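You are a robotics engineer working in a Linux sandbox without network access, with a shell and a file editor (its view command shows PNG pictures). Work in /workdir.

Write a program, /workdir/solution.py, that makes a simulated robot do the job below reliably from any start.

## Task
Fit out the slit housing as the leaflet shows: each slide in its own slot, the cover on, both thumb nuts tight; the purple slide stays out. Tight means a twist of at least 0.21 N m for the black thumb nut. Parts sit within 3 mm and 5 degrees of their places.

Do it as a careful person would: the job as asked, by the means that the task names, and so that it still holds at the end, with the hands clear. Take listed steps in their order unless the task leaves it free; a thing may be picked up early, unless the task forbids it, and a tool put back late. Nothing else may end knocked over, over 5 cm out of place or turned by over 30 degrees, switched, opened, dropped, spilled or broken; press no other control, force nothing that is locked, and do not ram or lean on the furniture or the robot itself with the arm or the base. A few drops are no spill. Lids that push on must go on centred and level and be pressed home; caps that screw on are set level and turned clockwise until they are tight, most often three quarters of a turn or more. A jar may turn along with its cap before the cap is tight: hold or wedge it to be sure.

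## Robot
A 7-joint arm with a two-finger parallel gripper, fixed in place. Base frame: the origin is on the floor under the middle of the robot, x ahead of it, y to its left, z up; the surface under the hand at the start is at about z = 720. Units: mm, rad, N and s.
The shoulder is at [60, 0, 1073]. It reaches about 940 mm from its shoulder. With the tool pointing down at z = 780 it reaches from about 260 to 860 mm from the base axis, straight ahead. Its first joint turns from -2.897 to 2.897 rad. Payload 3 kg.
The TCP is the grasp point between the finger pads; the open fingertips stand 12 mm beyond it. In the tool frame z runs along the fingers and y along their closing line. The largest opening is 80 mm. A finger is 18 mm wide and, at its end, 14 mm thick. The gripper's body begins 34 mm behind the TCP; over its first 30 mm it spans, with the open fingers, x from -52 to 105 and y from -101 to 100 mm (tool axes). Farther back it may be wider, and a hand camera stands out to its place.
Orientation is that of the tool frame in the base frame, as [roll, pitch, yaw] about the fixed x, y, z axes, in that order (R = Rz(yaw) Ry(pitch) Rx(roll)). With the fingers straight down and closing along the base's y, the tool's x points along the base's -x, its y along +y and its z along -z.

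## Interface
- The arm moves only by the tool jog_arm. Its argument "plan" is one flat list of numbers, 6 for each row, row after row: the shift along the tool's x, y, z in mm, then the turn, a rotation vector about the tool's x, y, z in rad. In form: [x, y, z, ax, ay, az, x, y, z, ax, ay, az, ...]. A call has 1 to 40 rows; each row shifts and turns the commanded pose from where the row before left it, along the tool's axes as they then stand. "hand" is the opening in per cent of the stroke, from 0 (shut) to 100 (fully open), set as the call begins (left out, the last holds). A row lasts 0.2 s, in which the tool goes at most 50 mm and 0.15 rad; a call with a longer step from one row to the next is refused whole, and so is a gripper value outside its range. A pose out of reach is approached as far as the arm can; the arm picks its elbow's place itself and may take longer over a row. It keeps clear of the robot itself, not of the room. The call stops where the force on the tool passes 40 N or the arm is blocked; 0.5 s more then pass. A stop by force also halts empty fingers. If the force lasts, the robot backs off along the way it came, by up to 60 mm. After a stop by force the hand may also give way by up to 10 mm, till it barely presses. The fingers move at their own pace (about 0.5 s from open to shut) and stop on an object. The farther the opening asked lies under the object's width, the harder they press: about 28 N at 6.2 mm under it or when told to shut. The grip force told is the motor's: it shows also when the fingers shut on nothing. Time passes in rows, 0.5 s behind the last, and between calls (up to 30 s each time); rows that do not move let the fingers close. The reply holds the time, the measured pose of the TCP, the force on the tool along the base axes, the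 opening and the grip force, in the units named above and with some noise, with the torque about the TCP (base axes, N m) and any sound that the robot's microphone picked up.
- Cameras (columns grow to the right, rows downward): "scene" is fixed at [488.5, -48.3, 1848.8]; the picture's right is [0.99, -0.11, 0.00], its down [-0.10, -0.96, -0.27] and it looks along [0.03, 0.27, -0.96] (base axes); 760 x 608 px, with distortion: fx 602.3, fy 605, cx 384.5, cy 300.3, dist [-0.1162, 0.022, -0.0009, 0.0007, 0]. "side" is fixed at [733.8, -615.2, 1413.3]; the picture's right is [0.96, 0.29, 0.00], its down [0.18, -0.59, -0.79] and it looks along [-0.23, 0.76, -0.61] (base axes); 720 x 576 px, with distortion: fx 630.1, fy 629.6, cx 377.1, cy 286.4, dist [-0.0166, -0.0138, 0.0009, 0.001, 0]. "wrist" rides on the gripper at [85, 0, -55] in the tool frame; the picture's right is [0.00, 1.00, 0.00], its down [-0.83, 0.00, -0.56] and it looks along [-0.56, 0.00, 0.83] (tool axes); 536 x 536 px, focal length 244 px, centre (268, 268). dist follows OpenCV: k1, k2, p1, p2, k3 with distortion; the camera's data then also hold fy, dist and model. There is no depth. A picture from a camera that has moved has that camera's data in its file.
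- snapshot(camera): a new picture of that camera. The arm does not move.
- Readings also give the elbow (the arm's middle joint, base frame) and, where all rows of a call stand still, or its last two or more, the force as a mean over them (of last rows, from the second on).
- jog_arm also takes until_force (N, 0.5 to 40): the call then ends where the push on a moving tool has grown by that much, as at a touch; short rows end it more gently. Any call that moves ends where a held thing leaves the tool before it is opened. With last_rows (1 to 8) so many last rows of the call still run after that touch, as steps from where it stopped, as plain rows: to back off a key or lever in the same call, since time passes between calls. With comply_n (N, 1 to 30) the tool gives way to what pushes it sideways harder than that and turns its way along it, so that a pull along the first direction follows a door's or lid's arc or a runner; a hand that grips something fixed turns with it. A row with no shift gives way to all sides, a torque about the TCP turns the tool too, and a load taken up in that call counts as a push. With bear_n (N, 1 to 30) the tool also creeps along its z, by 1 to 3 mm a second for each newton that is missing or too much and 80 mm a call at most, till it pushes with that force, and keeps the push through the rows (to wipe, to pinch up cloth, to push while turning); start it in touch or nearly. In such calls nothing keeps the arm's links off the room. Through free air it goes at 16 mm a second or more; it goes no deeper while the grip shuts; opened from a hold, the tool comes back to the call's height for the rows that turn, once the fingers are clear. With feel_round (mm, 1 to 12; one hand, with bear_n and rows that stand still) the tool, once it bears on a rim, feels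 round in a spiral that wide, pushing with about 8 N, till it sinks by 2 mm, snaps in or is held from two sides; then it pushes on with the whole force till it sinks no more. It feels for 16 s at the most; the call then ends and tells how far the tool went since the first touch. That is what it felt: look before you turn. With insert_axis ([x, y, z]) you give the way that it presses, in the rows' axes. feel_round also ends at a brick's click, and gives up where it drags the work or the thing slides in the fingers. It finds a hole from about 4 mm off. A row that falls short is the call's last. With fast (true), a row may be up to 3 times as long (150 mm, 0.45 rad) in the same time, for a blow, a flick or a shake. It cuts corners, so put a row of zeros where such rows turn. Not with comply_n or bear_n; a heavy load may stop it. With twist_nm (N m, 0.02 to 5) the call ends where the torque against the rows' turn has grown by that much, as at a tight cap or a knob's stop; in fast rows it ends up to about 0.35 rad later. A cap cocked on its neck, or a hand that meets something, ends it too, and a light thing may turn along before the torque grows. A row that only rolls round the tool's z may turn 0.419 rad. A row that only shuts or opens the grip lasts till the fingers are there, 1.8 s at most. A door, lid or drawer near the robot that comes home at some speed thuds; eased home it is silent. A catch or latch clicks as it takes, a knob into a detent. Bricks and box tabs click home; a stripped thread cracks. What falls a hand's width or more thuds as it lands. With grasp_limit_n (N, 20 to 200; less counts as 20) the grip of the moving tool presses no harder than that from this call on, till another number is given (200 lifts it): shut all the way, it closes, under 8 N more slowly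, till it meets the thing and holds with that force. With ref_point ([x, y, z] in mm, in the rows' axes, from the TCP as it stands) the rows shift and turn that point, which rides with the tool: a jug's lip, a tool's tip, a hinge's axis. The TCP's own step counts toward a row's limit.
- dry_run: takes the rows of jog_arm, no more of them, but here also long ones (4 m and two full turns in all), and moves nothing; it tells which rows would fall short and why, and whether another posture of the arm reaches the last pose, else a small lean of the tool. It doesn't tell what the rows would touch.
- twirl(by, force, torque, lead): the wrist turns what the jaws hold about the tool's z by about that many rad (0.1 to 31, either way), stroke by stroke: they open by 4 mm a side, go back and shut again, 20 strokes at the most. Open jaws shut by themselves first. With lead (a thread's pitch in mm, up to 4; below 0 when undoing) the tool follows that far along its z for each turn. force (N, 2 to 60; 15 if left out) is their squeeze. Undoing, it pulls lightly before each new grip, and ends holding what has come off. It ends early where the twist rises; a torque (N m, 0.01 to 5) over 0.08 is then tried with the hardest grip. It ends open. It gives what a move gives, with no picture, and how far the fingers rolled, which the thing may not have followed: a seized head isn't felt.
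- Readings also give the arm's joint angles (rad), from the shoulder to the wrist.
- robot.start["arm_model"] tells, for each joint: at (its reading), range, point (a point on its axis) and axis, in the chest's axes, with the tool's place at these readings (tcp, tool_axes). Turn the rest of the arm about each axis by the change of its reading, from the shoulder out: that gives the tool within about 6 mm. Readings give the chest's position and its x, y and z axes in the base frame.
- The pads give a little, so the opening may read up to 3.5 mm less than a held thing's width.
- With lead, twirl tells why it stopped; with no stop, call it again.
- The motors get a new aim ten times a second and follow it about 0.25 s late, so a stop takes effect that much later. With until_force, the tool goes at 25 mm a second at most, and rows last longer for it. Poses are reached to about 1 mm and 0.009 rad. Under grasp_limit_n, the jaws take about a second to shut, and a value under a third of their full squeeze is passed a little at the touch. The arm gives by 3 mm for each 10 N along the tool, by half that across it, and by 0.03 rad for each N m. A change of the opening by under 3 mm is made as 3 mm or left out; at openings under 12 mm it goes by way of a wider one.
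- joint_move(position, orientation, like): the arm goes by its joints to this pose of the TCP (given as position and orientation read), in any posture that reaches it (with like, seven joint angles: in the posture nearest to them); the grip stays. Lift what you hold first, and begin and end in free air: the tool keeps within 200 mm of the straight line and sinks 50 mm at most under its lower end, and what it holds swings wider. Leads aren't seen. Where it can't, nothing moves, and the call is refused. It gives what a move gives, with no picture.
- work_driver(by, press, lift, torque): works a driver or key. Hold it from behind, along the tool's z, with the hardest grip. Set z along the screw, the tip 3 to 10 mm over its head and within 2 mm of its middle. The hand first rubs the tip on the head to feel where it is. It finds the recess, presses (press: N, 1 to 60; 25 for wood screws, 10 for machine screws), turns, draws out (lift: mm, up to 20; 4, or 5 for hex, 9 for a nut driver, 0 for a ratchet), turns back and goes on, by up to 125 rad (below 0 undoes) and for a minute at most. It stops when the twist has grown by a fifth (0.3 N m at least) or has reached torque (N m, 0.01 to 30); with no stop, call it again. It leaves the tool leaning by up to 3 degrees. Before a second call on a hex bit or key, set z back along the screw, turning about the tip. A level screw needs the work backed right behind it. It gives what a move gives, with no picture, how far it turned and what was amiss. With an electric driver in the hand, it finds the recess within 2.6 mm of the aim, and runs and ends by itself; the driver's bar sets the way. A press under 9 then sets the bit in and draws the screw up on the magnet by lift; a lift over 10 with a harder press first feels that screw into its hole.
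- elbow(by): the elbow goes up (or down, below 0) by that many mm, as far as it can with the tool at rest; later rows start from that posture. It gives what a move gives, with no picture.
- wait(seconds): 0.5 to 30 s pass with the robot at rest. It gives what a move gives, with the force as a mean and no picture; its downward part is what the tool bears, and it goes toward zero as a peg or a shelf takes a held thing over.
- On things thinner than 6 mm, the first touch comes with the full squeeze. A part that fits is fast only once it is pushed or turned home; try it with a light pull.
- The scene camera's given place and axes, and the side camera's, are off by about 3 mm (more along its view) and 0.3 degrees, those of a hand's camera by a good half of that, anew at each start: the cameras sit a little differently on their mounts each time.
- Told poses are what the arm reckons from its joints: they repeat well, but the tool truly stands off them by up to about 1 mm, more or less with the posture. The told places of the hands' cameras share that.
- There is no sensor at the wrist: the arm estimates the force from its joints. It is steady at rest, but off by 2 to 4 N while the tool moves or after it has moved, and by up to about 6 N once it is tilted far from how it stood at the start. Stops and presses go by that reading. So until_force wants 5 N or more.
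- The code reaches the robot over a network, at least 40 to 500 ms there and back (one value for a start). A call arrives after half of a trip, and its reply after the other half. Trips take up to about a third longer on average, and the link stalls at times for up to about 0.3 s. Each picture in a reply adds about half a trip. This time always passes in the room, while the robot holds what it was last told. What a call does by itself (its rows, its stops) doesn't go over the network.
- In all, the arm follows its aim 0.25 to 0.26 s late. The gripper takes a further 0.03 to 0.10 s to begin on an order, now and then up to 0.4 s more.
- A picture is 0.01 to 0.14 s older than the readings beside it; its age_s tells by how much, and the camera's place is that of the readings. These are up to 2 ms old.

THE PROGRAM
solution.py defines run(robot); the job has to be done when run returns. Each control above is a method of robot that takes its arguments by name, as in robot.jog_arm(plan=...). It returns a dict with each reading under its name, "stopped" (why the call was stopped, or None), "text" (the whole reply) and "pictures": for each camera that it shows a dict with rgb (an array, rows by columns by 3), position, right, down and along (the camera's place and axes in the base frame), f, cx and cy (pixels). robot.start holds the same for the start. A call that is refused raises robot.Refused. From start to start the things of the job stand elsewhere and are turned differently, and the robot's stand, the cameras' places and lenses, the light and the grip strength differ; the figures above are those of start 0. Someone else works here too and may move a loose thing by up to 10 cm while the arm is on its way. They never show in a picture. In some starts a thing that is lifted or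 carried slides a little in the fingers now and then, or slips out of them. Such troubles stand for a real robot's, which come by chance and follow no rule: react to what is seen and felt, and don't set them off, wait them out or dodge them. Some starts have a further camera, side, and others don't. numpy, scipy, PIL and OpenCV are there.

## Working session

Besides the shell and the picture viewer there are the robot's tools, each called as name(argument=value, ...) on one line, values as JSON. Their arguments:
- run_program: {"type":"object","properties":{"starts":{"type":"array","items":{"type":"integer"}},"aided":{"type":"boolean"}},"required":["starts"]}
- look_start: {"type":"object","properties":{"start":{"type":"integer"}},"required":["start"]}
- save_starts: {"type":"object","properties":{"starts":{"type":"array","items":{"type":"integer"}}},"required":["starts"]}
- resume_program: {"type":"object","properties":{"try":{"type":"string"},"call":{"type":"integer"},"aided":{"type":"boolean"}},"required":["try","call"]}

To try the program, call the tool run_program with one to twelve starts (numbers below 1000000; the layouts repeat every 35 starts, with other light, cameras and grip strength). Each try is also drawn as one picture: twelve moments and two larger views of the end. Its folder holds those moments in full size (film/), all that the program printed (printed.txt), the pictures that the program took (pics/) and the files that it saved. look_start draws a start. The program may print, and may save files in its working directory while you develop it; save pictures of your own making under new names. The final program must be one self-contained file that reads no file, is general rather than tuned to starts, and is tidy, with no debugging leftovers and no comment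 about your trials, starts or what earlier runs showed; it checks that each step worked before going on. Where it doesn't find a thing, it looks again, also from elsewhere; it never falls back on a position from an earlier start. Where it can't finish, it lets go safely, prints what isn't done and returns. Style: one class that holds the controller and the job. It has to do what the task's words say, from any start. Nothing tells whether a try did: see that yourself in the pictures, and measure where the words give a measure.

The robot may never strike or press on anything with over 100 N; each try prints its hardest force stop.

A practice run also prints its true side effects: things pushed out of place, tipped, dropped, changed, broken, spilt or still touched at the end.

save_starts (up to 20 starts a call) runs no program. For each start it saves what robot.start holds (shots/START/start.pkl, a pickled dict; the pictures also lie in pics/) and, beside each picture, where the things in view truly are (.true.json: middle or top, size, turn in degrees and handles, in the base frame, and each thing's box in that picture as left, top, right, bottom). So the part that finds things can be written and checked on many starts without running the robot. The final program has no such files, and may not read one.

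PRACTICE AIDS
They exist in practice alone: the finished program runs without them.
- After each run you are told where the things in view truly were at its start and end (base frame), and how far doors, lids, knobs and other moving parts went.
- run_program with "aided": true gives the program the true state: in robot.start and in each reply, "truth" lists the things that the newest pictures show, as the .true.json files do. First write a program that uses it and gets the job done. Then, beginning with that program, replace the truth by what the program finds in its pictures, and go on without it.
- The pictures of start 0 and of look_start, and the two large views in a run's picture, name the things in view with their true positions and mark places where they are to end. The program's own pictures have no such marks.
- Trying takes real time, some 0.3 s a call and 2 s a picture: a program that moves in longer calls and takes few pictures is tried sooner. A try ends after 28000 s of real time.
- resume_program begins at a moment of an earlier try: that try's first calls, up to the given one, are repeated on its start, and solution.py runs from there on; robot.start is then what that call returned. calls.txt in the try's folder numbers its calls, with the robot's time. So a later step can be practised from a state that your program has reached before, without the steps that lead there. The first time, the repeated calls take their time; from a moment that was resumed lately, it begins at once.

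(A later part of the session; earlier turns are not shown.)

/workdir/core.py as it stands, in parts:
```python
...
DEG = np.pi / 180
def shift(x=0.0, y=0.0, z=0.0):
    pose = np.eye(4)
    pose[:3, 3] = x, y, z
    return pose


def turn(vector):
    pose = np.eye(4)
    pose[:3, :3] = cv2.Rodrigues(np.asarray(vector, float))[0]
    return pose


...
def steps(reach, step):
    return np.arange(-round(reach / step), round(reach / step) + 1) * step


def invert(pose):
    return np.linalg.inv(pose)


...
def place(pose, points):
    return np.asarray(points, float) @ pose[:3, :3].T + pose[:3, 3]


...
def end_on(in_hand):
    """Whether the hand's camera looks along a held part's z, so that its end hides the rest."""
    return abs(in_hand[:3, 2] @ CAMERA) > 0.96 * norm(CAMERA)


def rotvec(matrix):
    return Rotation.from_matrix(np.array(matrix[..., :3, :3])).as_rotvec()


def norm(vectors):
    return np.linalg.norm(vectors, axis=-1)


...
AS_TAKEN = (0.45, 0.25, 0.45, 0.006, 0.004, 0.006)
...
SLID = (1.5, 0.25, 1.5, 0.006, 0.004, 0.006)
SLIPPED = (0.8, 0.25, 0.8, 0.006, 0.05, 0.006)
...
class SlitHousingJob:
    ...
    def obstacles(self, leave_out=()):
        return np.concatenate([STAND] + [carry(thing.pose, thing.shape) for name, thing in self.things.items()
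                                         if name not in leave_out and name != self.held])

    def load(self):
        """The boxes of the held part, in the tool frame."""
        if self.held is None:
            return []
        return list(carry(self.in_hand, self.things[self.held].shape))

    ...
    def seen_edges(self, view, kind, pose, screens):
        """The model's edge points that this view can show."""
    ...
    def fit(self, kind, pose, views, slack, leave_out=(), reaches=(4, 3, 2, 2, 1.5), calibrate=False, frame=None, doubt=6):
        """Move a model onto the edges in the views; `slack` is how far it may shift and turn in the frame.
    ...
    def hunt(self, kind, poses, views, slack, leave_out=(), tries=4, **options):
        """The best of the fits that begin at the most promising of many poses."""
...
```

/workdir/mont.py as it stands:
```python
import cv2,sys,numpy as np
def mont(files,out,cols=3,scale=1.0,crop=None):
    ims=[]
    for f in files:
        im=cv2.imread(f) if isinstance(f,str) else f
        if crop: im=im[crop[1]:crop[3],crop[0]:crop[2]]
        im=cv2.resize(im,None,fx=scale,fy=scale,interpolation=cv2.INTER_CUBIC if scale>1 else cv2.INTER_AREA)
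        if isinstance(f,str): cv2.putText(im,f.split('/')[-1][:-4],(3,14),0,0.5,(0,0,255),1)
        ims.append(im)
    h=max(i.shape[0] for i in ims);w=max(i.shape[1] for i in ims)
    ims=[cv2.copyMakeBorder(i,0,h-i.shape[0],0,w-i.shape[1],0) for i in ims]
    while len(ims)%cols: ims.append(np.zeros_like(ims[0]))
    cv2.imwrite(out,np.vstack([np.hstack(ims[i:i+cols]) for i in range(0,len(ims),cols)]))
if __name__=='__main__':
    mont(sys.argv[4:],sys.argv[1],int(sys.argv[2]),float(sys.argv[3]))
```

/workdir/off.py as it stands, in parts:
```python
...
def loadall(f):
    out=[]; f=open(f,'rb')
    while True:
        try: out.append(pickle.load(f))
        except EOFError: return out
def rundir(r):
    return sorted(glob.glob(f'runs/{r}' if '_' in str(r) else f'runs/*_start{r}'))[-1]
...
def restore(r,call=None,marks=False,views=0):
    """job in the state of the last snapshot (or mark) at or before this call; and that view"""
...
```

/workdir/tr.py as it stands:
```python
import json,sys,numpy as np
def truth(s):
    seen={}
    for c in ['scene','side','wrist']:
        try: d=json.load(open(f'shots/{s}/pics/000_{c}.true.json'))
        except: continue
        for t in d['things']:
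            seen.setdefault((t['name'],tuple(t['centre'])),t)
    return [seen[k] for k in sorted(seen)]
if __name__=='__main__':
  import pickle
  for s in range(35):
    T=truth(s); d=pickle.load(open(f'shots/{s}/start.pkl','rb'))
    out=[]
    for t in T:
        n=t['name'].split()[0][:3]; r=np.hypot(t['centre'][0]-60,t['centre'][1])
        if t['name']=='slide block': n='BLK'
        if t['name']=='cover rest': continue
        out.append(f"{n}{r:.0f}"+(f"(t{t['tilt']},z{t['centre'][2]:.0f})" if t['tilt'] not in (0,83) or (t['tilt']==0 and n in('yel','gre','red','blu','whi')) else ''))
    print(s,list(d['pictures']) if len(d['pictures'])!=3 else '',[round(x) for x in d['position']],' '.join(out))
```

```bash
cd /workdir; python3 s.py 027
```

```text
027_start14 leaflet(25.7,66.9,-0.0)1 fcas:w12> scas:w16L20S24v scas:w12> yell:w16L6v yell:w16L43>f gree:w24L1v gree:w16L48>f red:w16L2v red:w16L53>f blue:w16L43>fx whit:w16L43>fx cove:w54L5>f fnut:w27> t19 t17 t2s r t5 R snut:w27> t18 t20 t1s R END 10 cpu 83s clock 1430s
027_start15 leaflet(40.9,84.9,-0.0)3 fcas:w12> scas:w12> yell:w16L2v yell:w16L38>f gree:w16L28>e red:w24L3 [213 red is not where it was] red:w24L11v red:w16L48>f blue:w40L1v blue:w16L43>f whit:w24L9 [352 white is not where it was] whit:w24L10v whit:w16L33>f cove:w54L15>f fnut:w27> t19 t17 t5 R snut:w27> t20 t16 t2s R END 10 cpu 128s clock 1291s
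027_start16 leaflet(-8.2,77.0,-0.0)-1 shut in ['red'] 8s red:w16L2v fcas:w12> scas:w12> yell:w24L7v yell:w16L48>f gree:w16L48>f red:w16L48>f blue:w24L12S12v blue:w16L48 blue:w16L48>f whit:w16L22v whit:w16L43>f cove:w54L30 [411 cover slipped out of fingers] cove:w54> fnut:w27> t18 t17 t3s R snut:w27> t19 t17 t6 R END 10 cpu 101s clock 1281s
027_start17 leaflet(4.9,80.1,-0.0)-3 fcas:w12 [49 first cassette slipped out of fingers] fcas:w16L50 [76 first cassette slipped out of fingers] fcas:w16L50>f scas:w12>f yell:w16L38>f gree:w24L7v gree:w16L48 [247 green slipped out of fingers] gree:w16L48>f [278 green slipped out of fingers] gree:w40L7v gree:w16L48>f red:w16L7v red:w16L53>f blue:w16L22v blue:w16L48>f whit:w16L32>f cove:w54> [528 cover slipped out of fingers] find:cover=0.34@538 find:cover=0.26@538 find:cover=0.27@538 find:cover=0.21@538 find:cover=0.22@538 find:snut=0.35@538 cove:w54L35 [548 fingers missed cover] find:cover=0.38@560 find:cover=0.31@560 find:cover=0.31@560 find:cover=0.23@560 find:cover=0.26@560 cove:w54L35>f fnut:w27> t20 t17 t5 r t5 R snut:w27L55 [689 second nut is not where it was] snut:w27> t18 t20 t5 R END 10 cpu 114s clock 1591s
027_start18 find:red=0.00@30 fcas:w12> scas:w12> yell:w16L28>exxxxxxxxxxxv [261 yellow does not go in] yell:w16L28>e gree:w16L8v gree:w16L48>f red:w16L2v red:w16L53>f blue:w24L7v blue:w16L38 blue:w16L38>f whit:w24L7v whit:w16L38>f cove:w54> SITS0.49/0.49,0.8@569 fnut:w27> t19 t17 t2s R snut:w27> t20 t17 t1s r t0s r t0s r t0s R END 10 cpu 101s clock 1643s
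```

```bash
cd /workdir && export OMP_NUM_THREADS=1 OPENBLAS_NUM_THREADS=1; sed -n '/PICK yell/,/SITS/p' runs/027_start18/dev.txt | grep -v "stop feel" | cut -c1-110 | sed 's/   */ /g' | sed -n '1,14p;28,42p'; python3 - <<'E'
import re,glob
for d in sorted(glob.glob('/workdir/runs/027*')):
    o=[];cur=''
    for l in open(d+'/dev.txt'):
        if 'PICK' in l: w=l.split(); cur=w[2]+w[4]+w[6][4:]
        m=re.search(r'\[(\d+)\]\s+grip (\S+) \((.*?)\) ERR \((.*?)\|(.*?)\)',l)
        if m:
            e=[float(x) for x in m[4].split(',')]; r=[float(x) for x in m[5].split(',')]; ch=[float(x) for x in re.split('[,|]',m[3])]
            if max(map(abs,e))>2.0 or max(map(abs,ch[:3]))>1.5: o.append(f"{m[1]}:{cur}[{ch[0]:.0f},{ch[2]:.0f}|{ch[4]:.0f}]e({e[0]:.0f},{e[1]:.0f},{e[2]:.0f}|{r[0]:.0f},{r[1]:.0f})")
    print(d[-7:],*o[:26])
E
```

```text
[138] PICK yell (-149.6,-127.0,17.6) w16 o30 lean28 cost2.7 slant0
[145] confirm yell 0.70/0.70 moved 1.8 [1. 1.3 0. ]
[154] grip 0.31/0.37 (-0.5,-0.1,-0.6|-0.0,0.0,-0.0) ERR (0.5,-0.5,-1.1|0.1,-0.4,0.2)
[154] INSERT yell lean55 cam+0.8 h8 cost0.4
[161] housing 0.52/0.52 (-0.1,-0.4,-0.1|-0.0,0.0,0.0)
[161] grip 0.30/0.48 (-1.0,0.0,3.1|-0.0,8.6,0.0) ERR (10.1,-0.0,-2.5|-0.2,-8.6,-0.3)
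[167] caught False (-0.1,-0.6,31.9|-0.3,-0.2,-0.1)
[169] grip 0.25/0.33 (1.4,-0.1,-0.7|-0.0,0.0,-0.0) ERR (0.1,0.0,-1.6|-0.4,8.8,-0.0)
[174] caught False (-0.5,-0.0,33.4|0.2,-0.1,0.1)
[176] grip 0.30/0.35 (0.0,0.0,-0.2|0.0,-0.0,0.0) ERR (0.2,0.4,-1.6|0.2,9.0,0.1)
[182] caught False (-2.2,0.4,33.5|0.2,-0.0,0.0)
[184] grip 0.29/0.38 (1.3,-0.1,-1.2|-0.0,0.1,-0.1) ERR (1.1,0.3,-0.4|0.2,8.9,0.1)
[190] caught False (0.5,1.0,35.5|0.3,-0.3,-0.1)
[192] grip 0.36/0.42 (-0.1,-0.1,-0.2|-0.0,0.0,-0.0) ERR (0.4,0.2,0.4|0.3,8.7,-0.1)
[247] layover yell (-422.6,-96.5,1.5) 3s
[257] grip 0.34/0.41 (0.3,-0.1,0.4|-0.0,0.0,-0.0) ERR (9.4,0.9,-0.3|1.9,-9.7,-0.1)
[261] laid down {'yell': ('(-422.6,-96.5,1.5)', np.True_)}
[261] SETBACK the yellow does not go in
[261] PICK yell (-446.9,-54.4,19.1) w16 o30 lean28 cost1.7 slant0
[264] confirm yell 0.67/0.67 moved 0.9 [-0.5 -0.6 0. ]
[273] grip 0.33/0.39 (0.2,-0.1,0.1|-0.0,-0.0,-0.0) ERR (0.5,-0.5,-0.5|-0.9,-0.4,0.1)
[273] INSERT yell lean55 cam+0.8 h6 cost0.4
[281] housing 0.56/0.56 (-0.1,-0.3,-0.2|-0.0,-0.0,-0.0)
[281] grip 0.34/0.40 (-0.1,0.1,-0.2|0.0,0.0,0.0) ERR (0.4,0.5,-0.1|-0.2,-0.1,0.2)
[286] caught True (-0.3,0.1,4.5|0.4,-0.0,-0.1)
[287] grip 0.29/0.33 (-0.0,-0.3,0.1|-0.0,-0.0,-0.1) ERR (0.0,-0.1,-1.1|0.3,1.0,-0.1)
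[287] caught True (-0.2,0.3,4.4|0.3,-0.0,-0.1)
[296] housing 0.71/0.71 (-0.1,-0.1,0.2|0.0,0.0,0.0)
[296] SITS yell 0.67/0.67 -0.2
start14 81:scasw1620[0,-1|-0]e(-3,-1,-0|0,1) 142:yellw166[0,0|-0]e(1,-11,2|-22,-1) 145:yellw166[-0,-0|0]e(2,8,1|19,-0) 167:yellw1643[-0,-0|-0]e(2,-0,1|-0,0) 174:yellw1643[-6,-4|-0]e(4,0,7|0,-0) 202:greew241[-0,0|0]e(1,29,28|90,-8) 211:greew241[0,-0|0]e(0,3,-0|11,0) 272:redw162[0,0|-0]e(0,3,-0|7,2) 325:bluew1643[0,1|-0]e(3,-11,-0|-21,-2) 369:whitw1643[3,0|-6]e(4,1,-1|-1,-7)
start15 141:yellw1638[-2,2|2]e(0,-0,-1|-1,1) 156:yellw1638[-0,-0|-0]e(2,0,4|0,-1) 238:redw2411[-0,0|0]e(-1,26,15|58,4) 267:redw1648[-1,2|2]e(1,1,0|0,1) 274:redw1648[0,-0|-3]e(2,1,-0|0,-2) 323:bluew1643[-2,1|2]e(1,0,-1|-1,2) 335:bluew1643[-0,-0|0]e(3,0,-0|-0,-2) 376:whitw2410[1,-0|-7]e(-0,30,29|89,12) 380:whitw2410[0,0|0]e(1,-10,0|-20,-1)
start16 168:yellw1648[4,4|0]e(1,-0,0|-0,1) 282:bluew2412[-3,-2|1]e(-0,12,4|26,-1) 289:bluew2412[0,-0|-0]e(-1,11,2|25,-0) 311:bluew1648[0,-0|0]e(1,3,0|7,-0) 319:bluew1648[-2,2|-0]e(-0,0,-0|0,2) 376:whitw1643[0,-0|0]e(1,-2,0|-3,-0) 448:covew540[-0,2|5]e(2,-1,-1|0,0)
start17 108:fcasw1650[-0,0|-0]e(0,-18,8|-41,-0) 345:greew1648[-0,1|-6]e(4,1,0|-0,-5) 375:redw167[-0,-0|-0]e(1,2,-0|2,-0) 391:redw1653[-2,1|2]e(1,1,-0|-0,2) 401:redw1653[-3,1|9]e(-2,2,-1|0,6) 427:bluew1622[-0,0|0]e(-0,2,-0|4,-0) 432:bluew1622[0,-0|0]e(-0,3,-0|3,0) 450:bluew1648[-3,2|4]e(-0,0,-0|1,4) 458:bluew1648[3,4|0]e(-2,1,-0|-0,3) 498:whitw1632[-1,2|2]e(-1,1,-0|0,1) 574:covew5435[0,0|0]e(-4,1,3|34,30) 579:covew5435[-4,1|0]e(2,-1,-0|0,-0)
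start18 94:fcasw120[0,-0|4]e(0,3,-1|4,-0) 161:yellw1628[-1,3|9]e(10,-0,-2|-0,-9) 208:yellw1628[-2,1|0]e(-0,0,-2|0,9) 216:yellw1628[0,-0|0]e(10,-0,-0|-0,-10) 224:yellw1628[0,0|-0]e(-0,1,-2|0,9) 240:yellw1628[-0,-0|0]e(10,1,-0|-0,-10) 257:yellw1628[0,0|0]e(9,1,-0|2,-10) 309:greew168[-0,-0|0]e(2,-29,25|-82,-6) 312:greew168[0,-0|-0]e(1,-4,0|-8,-0)
```

```bash
cd /workdir && export OMP_NUM_THREADS=1 OPENBLAS_NUM_THREADS=1; cat > t23.py <<'E'
# for each picture of a held part: the fit as taken and the best other fit, with their true errors at the foot
from off import *
import sys
def true_err(j,s,P):
    c=[t for t in s['truth'] or [] if j.held.split()[-1] in t['name'] and 'rest' not in t['name']]
    if not c: return None
    t=min(c,key=lambda t:norm(P[:3,3]-t['centre'])); R=turn(t['yaw']*DEG*Z)@turn(t['tilt']*DEG*Y); H=t['size'][2]
    mid=place(P,[0,0,H/2]); tilt=np.degrees(np.arccos(P[2,2].clip(-1,1)))
    return norm(mid-t['centre']),abs(tilt-abs(t['tilt']))
out=[]
for r in sys.argv[1:]:
    S=loadall(rundir(r)+'/states.pkl'); keep=None
    for s in S:
        if not s['state']['held']: keep=None; continue
        j,v=restore(r,s['call'])
        if s['tag'].startswith('pick') or keep is None: keep=j.as_taken
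        if j.slant: continue
        k=j.things[j.held].kind; pads=v.tool@shift(*j.pinch); taken=v.tool@keep
        def info(P):
            n=sum(len(j.seen_edges(v,k,P,j.obstacles(['bench']))) for _ in [0]); sc=j.fit(k,P,[v],(1e-3,)*3+(1e-5,)*3,reaches=(1.5,),doubt=0.01)[1]
            D=invert(pads)@P@invert(taken)@pads
            return dict(n=n,share=sc,t=norm(D[:3,3]),rot=norm(rotvec(D)),err=true_err(j,s,P),foot=norm((P-taken)[:3,3]))
        fits=[j.fit(k,taken,[v],AS_TAKEN,reaches=(3,2,2,1.5),frame=pads,doubt=30)]+[j.fit(k,taken,[v],sl,frame=pads,doubt=30) for sl in (SLID,SLIPPED)]
        for reach,step,swing,sl in ((3,1,0,SLID),(24,2,0,SLID),(2,1,60,SLIPPED),(24,2,48,SLIPPED)):
            slips=np.array([shift(x,0,z) for x in steps(reach,step) for z in steps(reach,step)])[:,None]
            slips=(slips@np.array([turn(a*DEG*Y) for a in steps(swing,3)])).reshape(-1,4,4)
            fits.append(j.hunt(k,pads@slips@invert(pads)@taken,[v],sl,frame=pads,doubt=30))
        out.append(dict(run=r,call=s['call'],name=j.held,end=end_on(keep),tag=s['tag'][:6],z=v.tool[2,3],fits=[info(f[0]) for f in fits]))
pickle.dump(out,open(f'v/grips_{sys.argv[1]}.pkl','wb'))
E
python3 t23.py 027_start14 027_start15 027_start16 & python3 t23.py 027_start17 027_start18; wait; cat > t24.py <<'E'
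import pickle,glob,numpy as np
D=[d for f in glob.glob('v/grips_*.pkl') for d in pickle.load(open(f,'rb'))]; print(len(D))
sc=lambda f,k:f['share']*f['n']/(f['n']+k)
for d in D:
    b=d['fits'][0]; a=max(d['fits'][1:],key=lambda f:sc(f,18)-.006*f['t']-.1*f['rot'])
    if b['err'] is None: continue
    bad=b['err'][0]>2.2 or b['err'][1]>3.5
    if bad or (sc(a,18)>sc(b,18)+.07 and a['foot']>2):
        print('TRUE ' if bad else 'false',d['run'][-2:],d['call'],d['name'][-6:],'E'*int(d['end']),d['tag'][:3],'base n%d %.2f e%.1f/%.0f'%(b['n'],b['share'],*b['err']),'| alt n%d %.2f t%.0f r%.0f e%.1f/%.0f'%(a['n'],a['share'],a['t'],a['rot']*57,*a['err']))
ok=[d['fits'][0] for d in D if d['fits'][0]['err'] and d['fits'][0]['err'][0]<1.6 and d['fits'][0]['err'][1]<2.5 and d['fits'][0]['n']>10]
print(len(ok),np.percentile([f['share'] for f in ok],[1,5,10,25,50]).round(2))
E
python3 t24.py
```

```text
204
false 17 121 ssette  ins base n65 0.60 e1.5/1 | alt n71 0.69 t3 r0 e3.8/1
false 17 200 yellow  ins base n4 0.00 e1.4/1 | alt n12 0.39 t23 r0 e23.1/1
TRUE  17 458 blue  ins base n46 0.35 e6.1/2 | alt n61 0.73 t7 r4 e1.2/3
TRUE  17 464 blue  ins base n10 0.41 e6.8/2 | alt n24 0.60 t2 r57 e20.7/50
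TRUE  17 505 white  ins base n9 0.70 e2.2/0 | alt n8 0.96 t1 r0 e2.3/0
TRUE  17 574 cover  pic base n99 0.46 e3.5/1 | alt n101 0.57 t2 r1 e3.4/1
TRUE  17 579 cover  ins base n96 0.63 e2.7/1 | alt n101 0.73 t2 r1 e1.0/0
TRUE  17 586 cover  ins base n81 0.74 e3.0/1 | alt n82 0.76 t1 r1 e2.2/1
false 18 94 ssette  ins base n44 0.73 e1.7/0 | alt n52 0.82 t0 r4 e1.4/4
TRUE  18 161 yellow E ins base n18 0.79 e2.4/0 | alt n18 0.90 t1 r0 e1.4/0
false 18 176 yellow E ins base n18 0.77 e1.4/0 | alt n51 0.63 t2 r10 e5.7/8
false 18 192 yellow E ins base n18 0.65 e1.2/1 | alt n42 0.73 t2 r10 e5.3/8
false 18 208 yellow E ins base n18 0.73 e0.9/0 | alt n43 0.81 t2 r9 e5.2/8
false 18 216 yellow E ins base n18 0.69 e1.5/1 | alt n38 0.77 t1 r9 e5.2/10
false 18 240 yellow E ins base n18 0.63 e1.8/1 | alt n53 0.52 t2 r10 e6.2/9
false 18 246 yellow E ins base n18 0.73 e1.6/0 | alt n18 0.97 t3 r0 e2.0/0
TRUE  14 46 ssette  pic base n72 0.86 e2.5/0 | alt n72 0.86 t1 r0 e2.7/0
TRUE  14 55 ssette  ins base n50 0.79 e2.3/0 | alt n50 0.85 t0 r3 e2.2/3
TRUE  14 167 yellow  ins base n49 0.69 e2.3/0 | alt n63 0.76 t2 r2 e3.8/2
TRUE  14 211 green  lay base n70 0.73 e2.4/0 | alt n70 0.79 t0 r2 e1.9/0
false 14 299 red  ins base n24 0.79 e1.1/1 | alt n43 0.81 t0 r3 e1.3/2
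TRUE  14 325 blue  pic base n65 0.73 e2.6/1 | alt n65 0.81 t1 r0 e3.1/1
false 14 345 blue  ins base n5 0.00 e1.2/1 | alt n43 0.54 t22 r0 e21.9/1
false 14 369 white  pic base n47 0.67 e1.6/0 | alt n56 0.80 t2 r6 e1.9/7
false 14 390 white  ins base n15 0.79 e0.8/0 | alt n18 0.88 t3 r7 e1.3/7
TRUE  14 415 cover  pic base n113 0.56 e2.6/0 | alt n113 0.57 t0 r0 e2.6/0
TRUE  15 156 yellow  ins base n3 0.00 e4.1/0 | alt n13 0.30 t1 r53 e23.4/51
TRUE  15 380 white  lay base n62 0.47 e2.3/2 | alt n62 0.64 t0 r5 e1.8/1
TRUE  16 168 yellow  ins base n58 0.46 e6.1/1 | alt n57 0.84 t5 r0 e1.9/1
TRUE  16 175 yellow  ins base n8 0.56 e5.1/1 | alt n48 0.53 t24 r0 e28.8/1
false 16 319 blue  ins base n55 0.66 e1.6/3 | alt n56 0.86 t3 r0 e1.0/2
TRUE  16 326 blue  ins base n7 0.00 e2.2/1 | alt n11 0.92 t3 r30 e9.1/27
false 16 385 white  ins base n3 0.00 e0.4/0 | alt n27 0.38 t30 r0 e29.8/0
TRUE  16 448 cover  ins base n105 0.37 e3.3/5 | alt n123 0.65 t2 r5 e2.5/0
TRUE  16 455 cover  ins base n75 0.37 e3.1/5 | alt n73 0.87 t2 r5 e2.1/0
132 [0.5  0.57 0.61 0.67 0.75]
```

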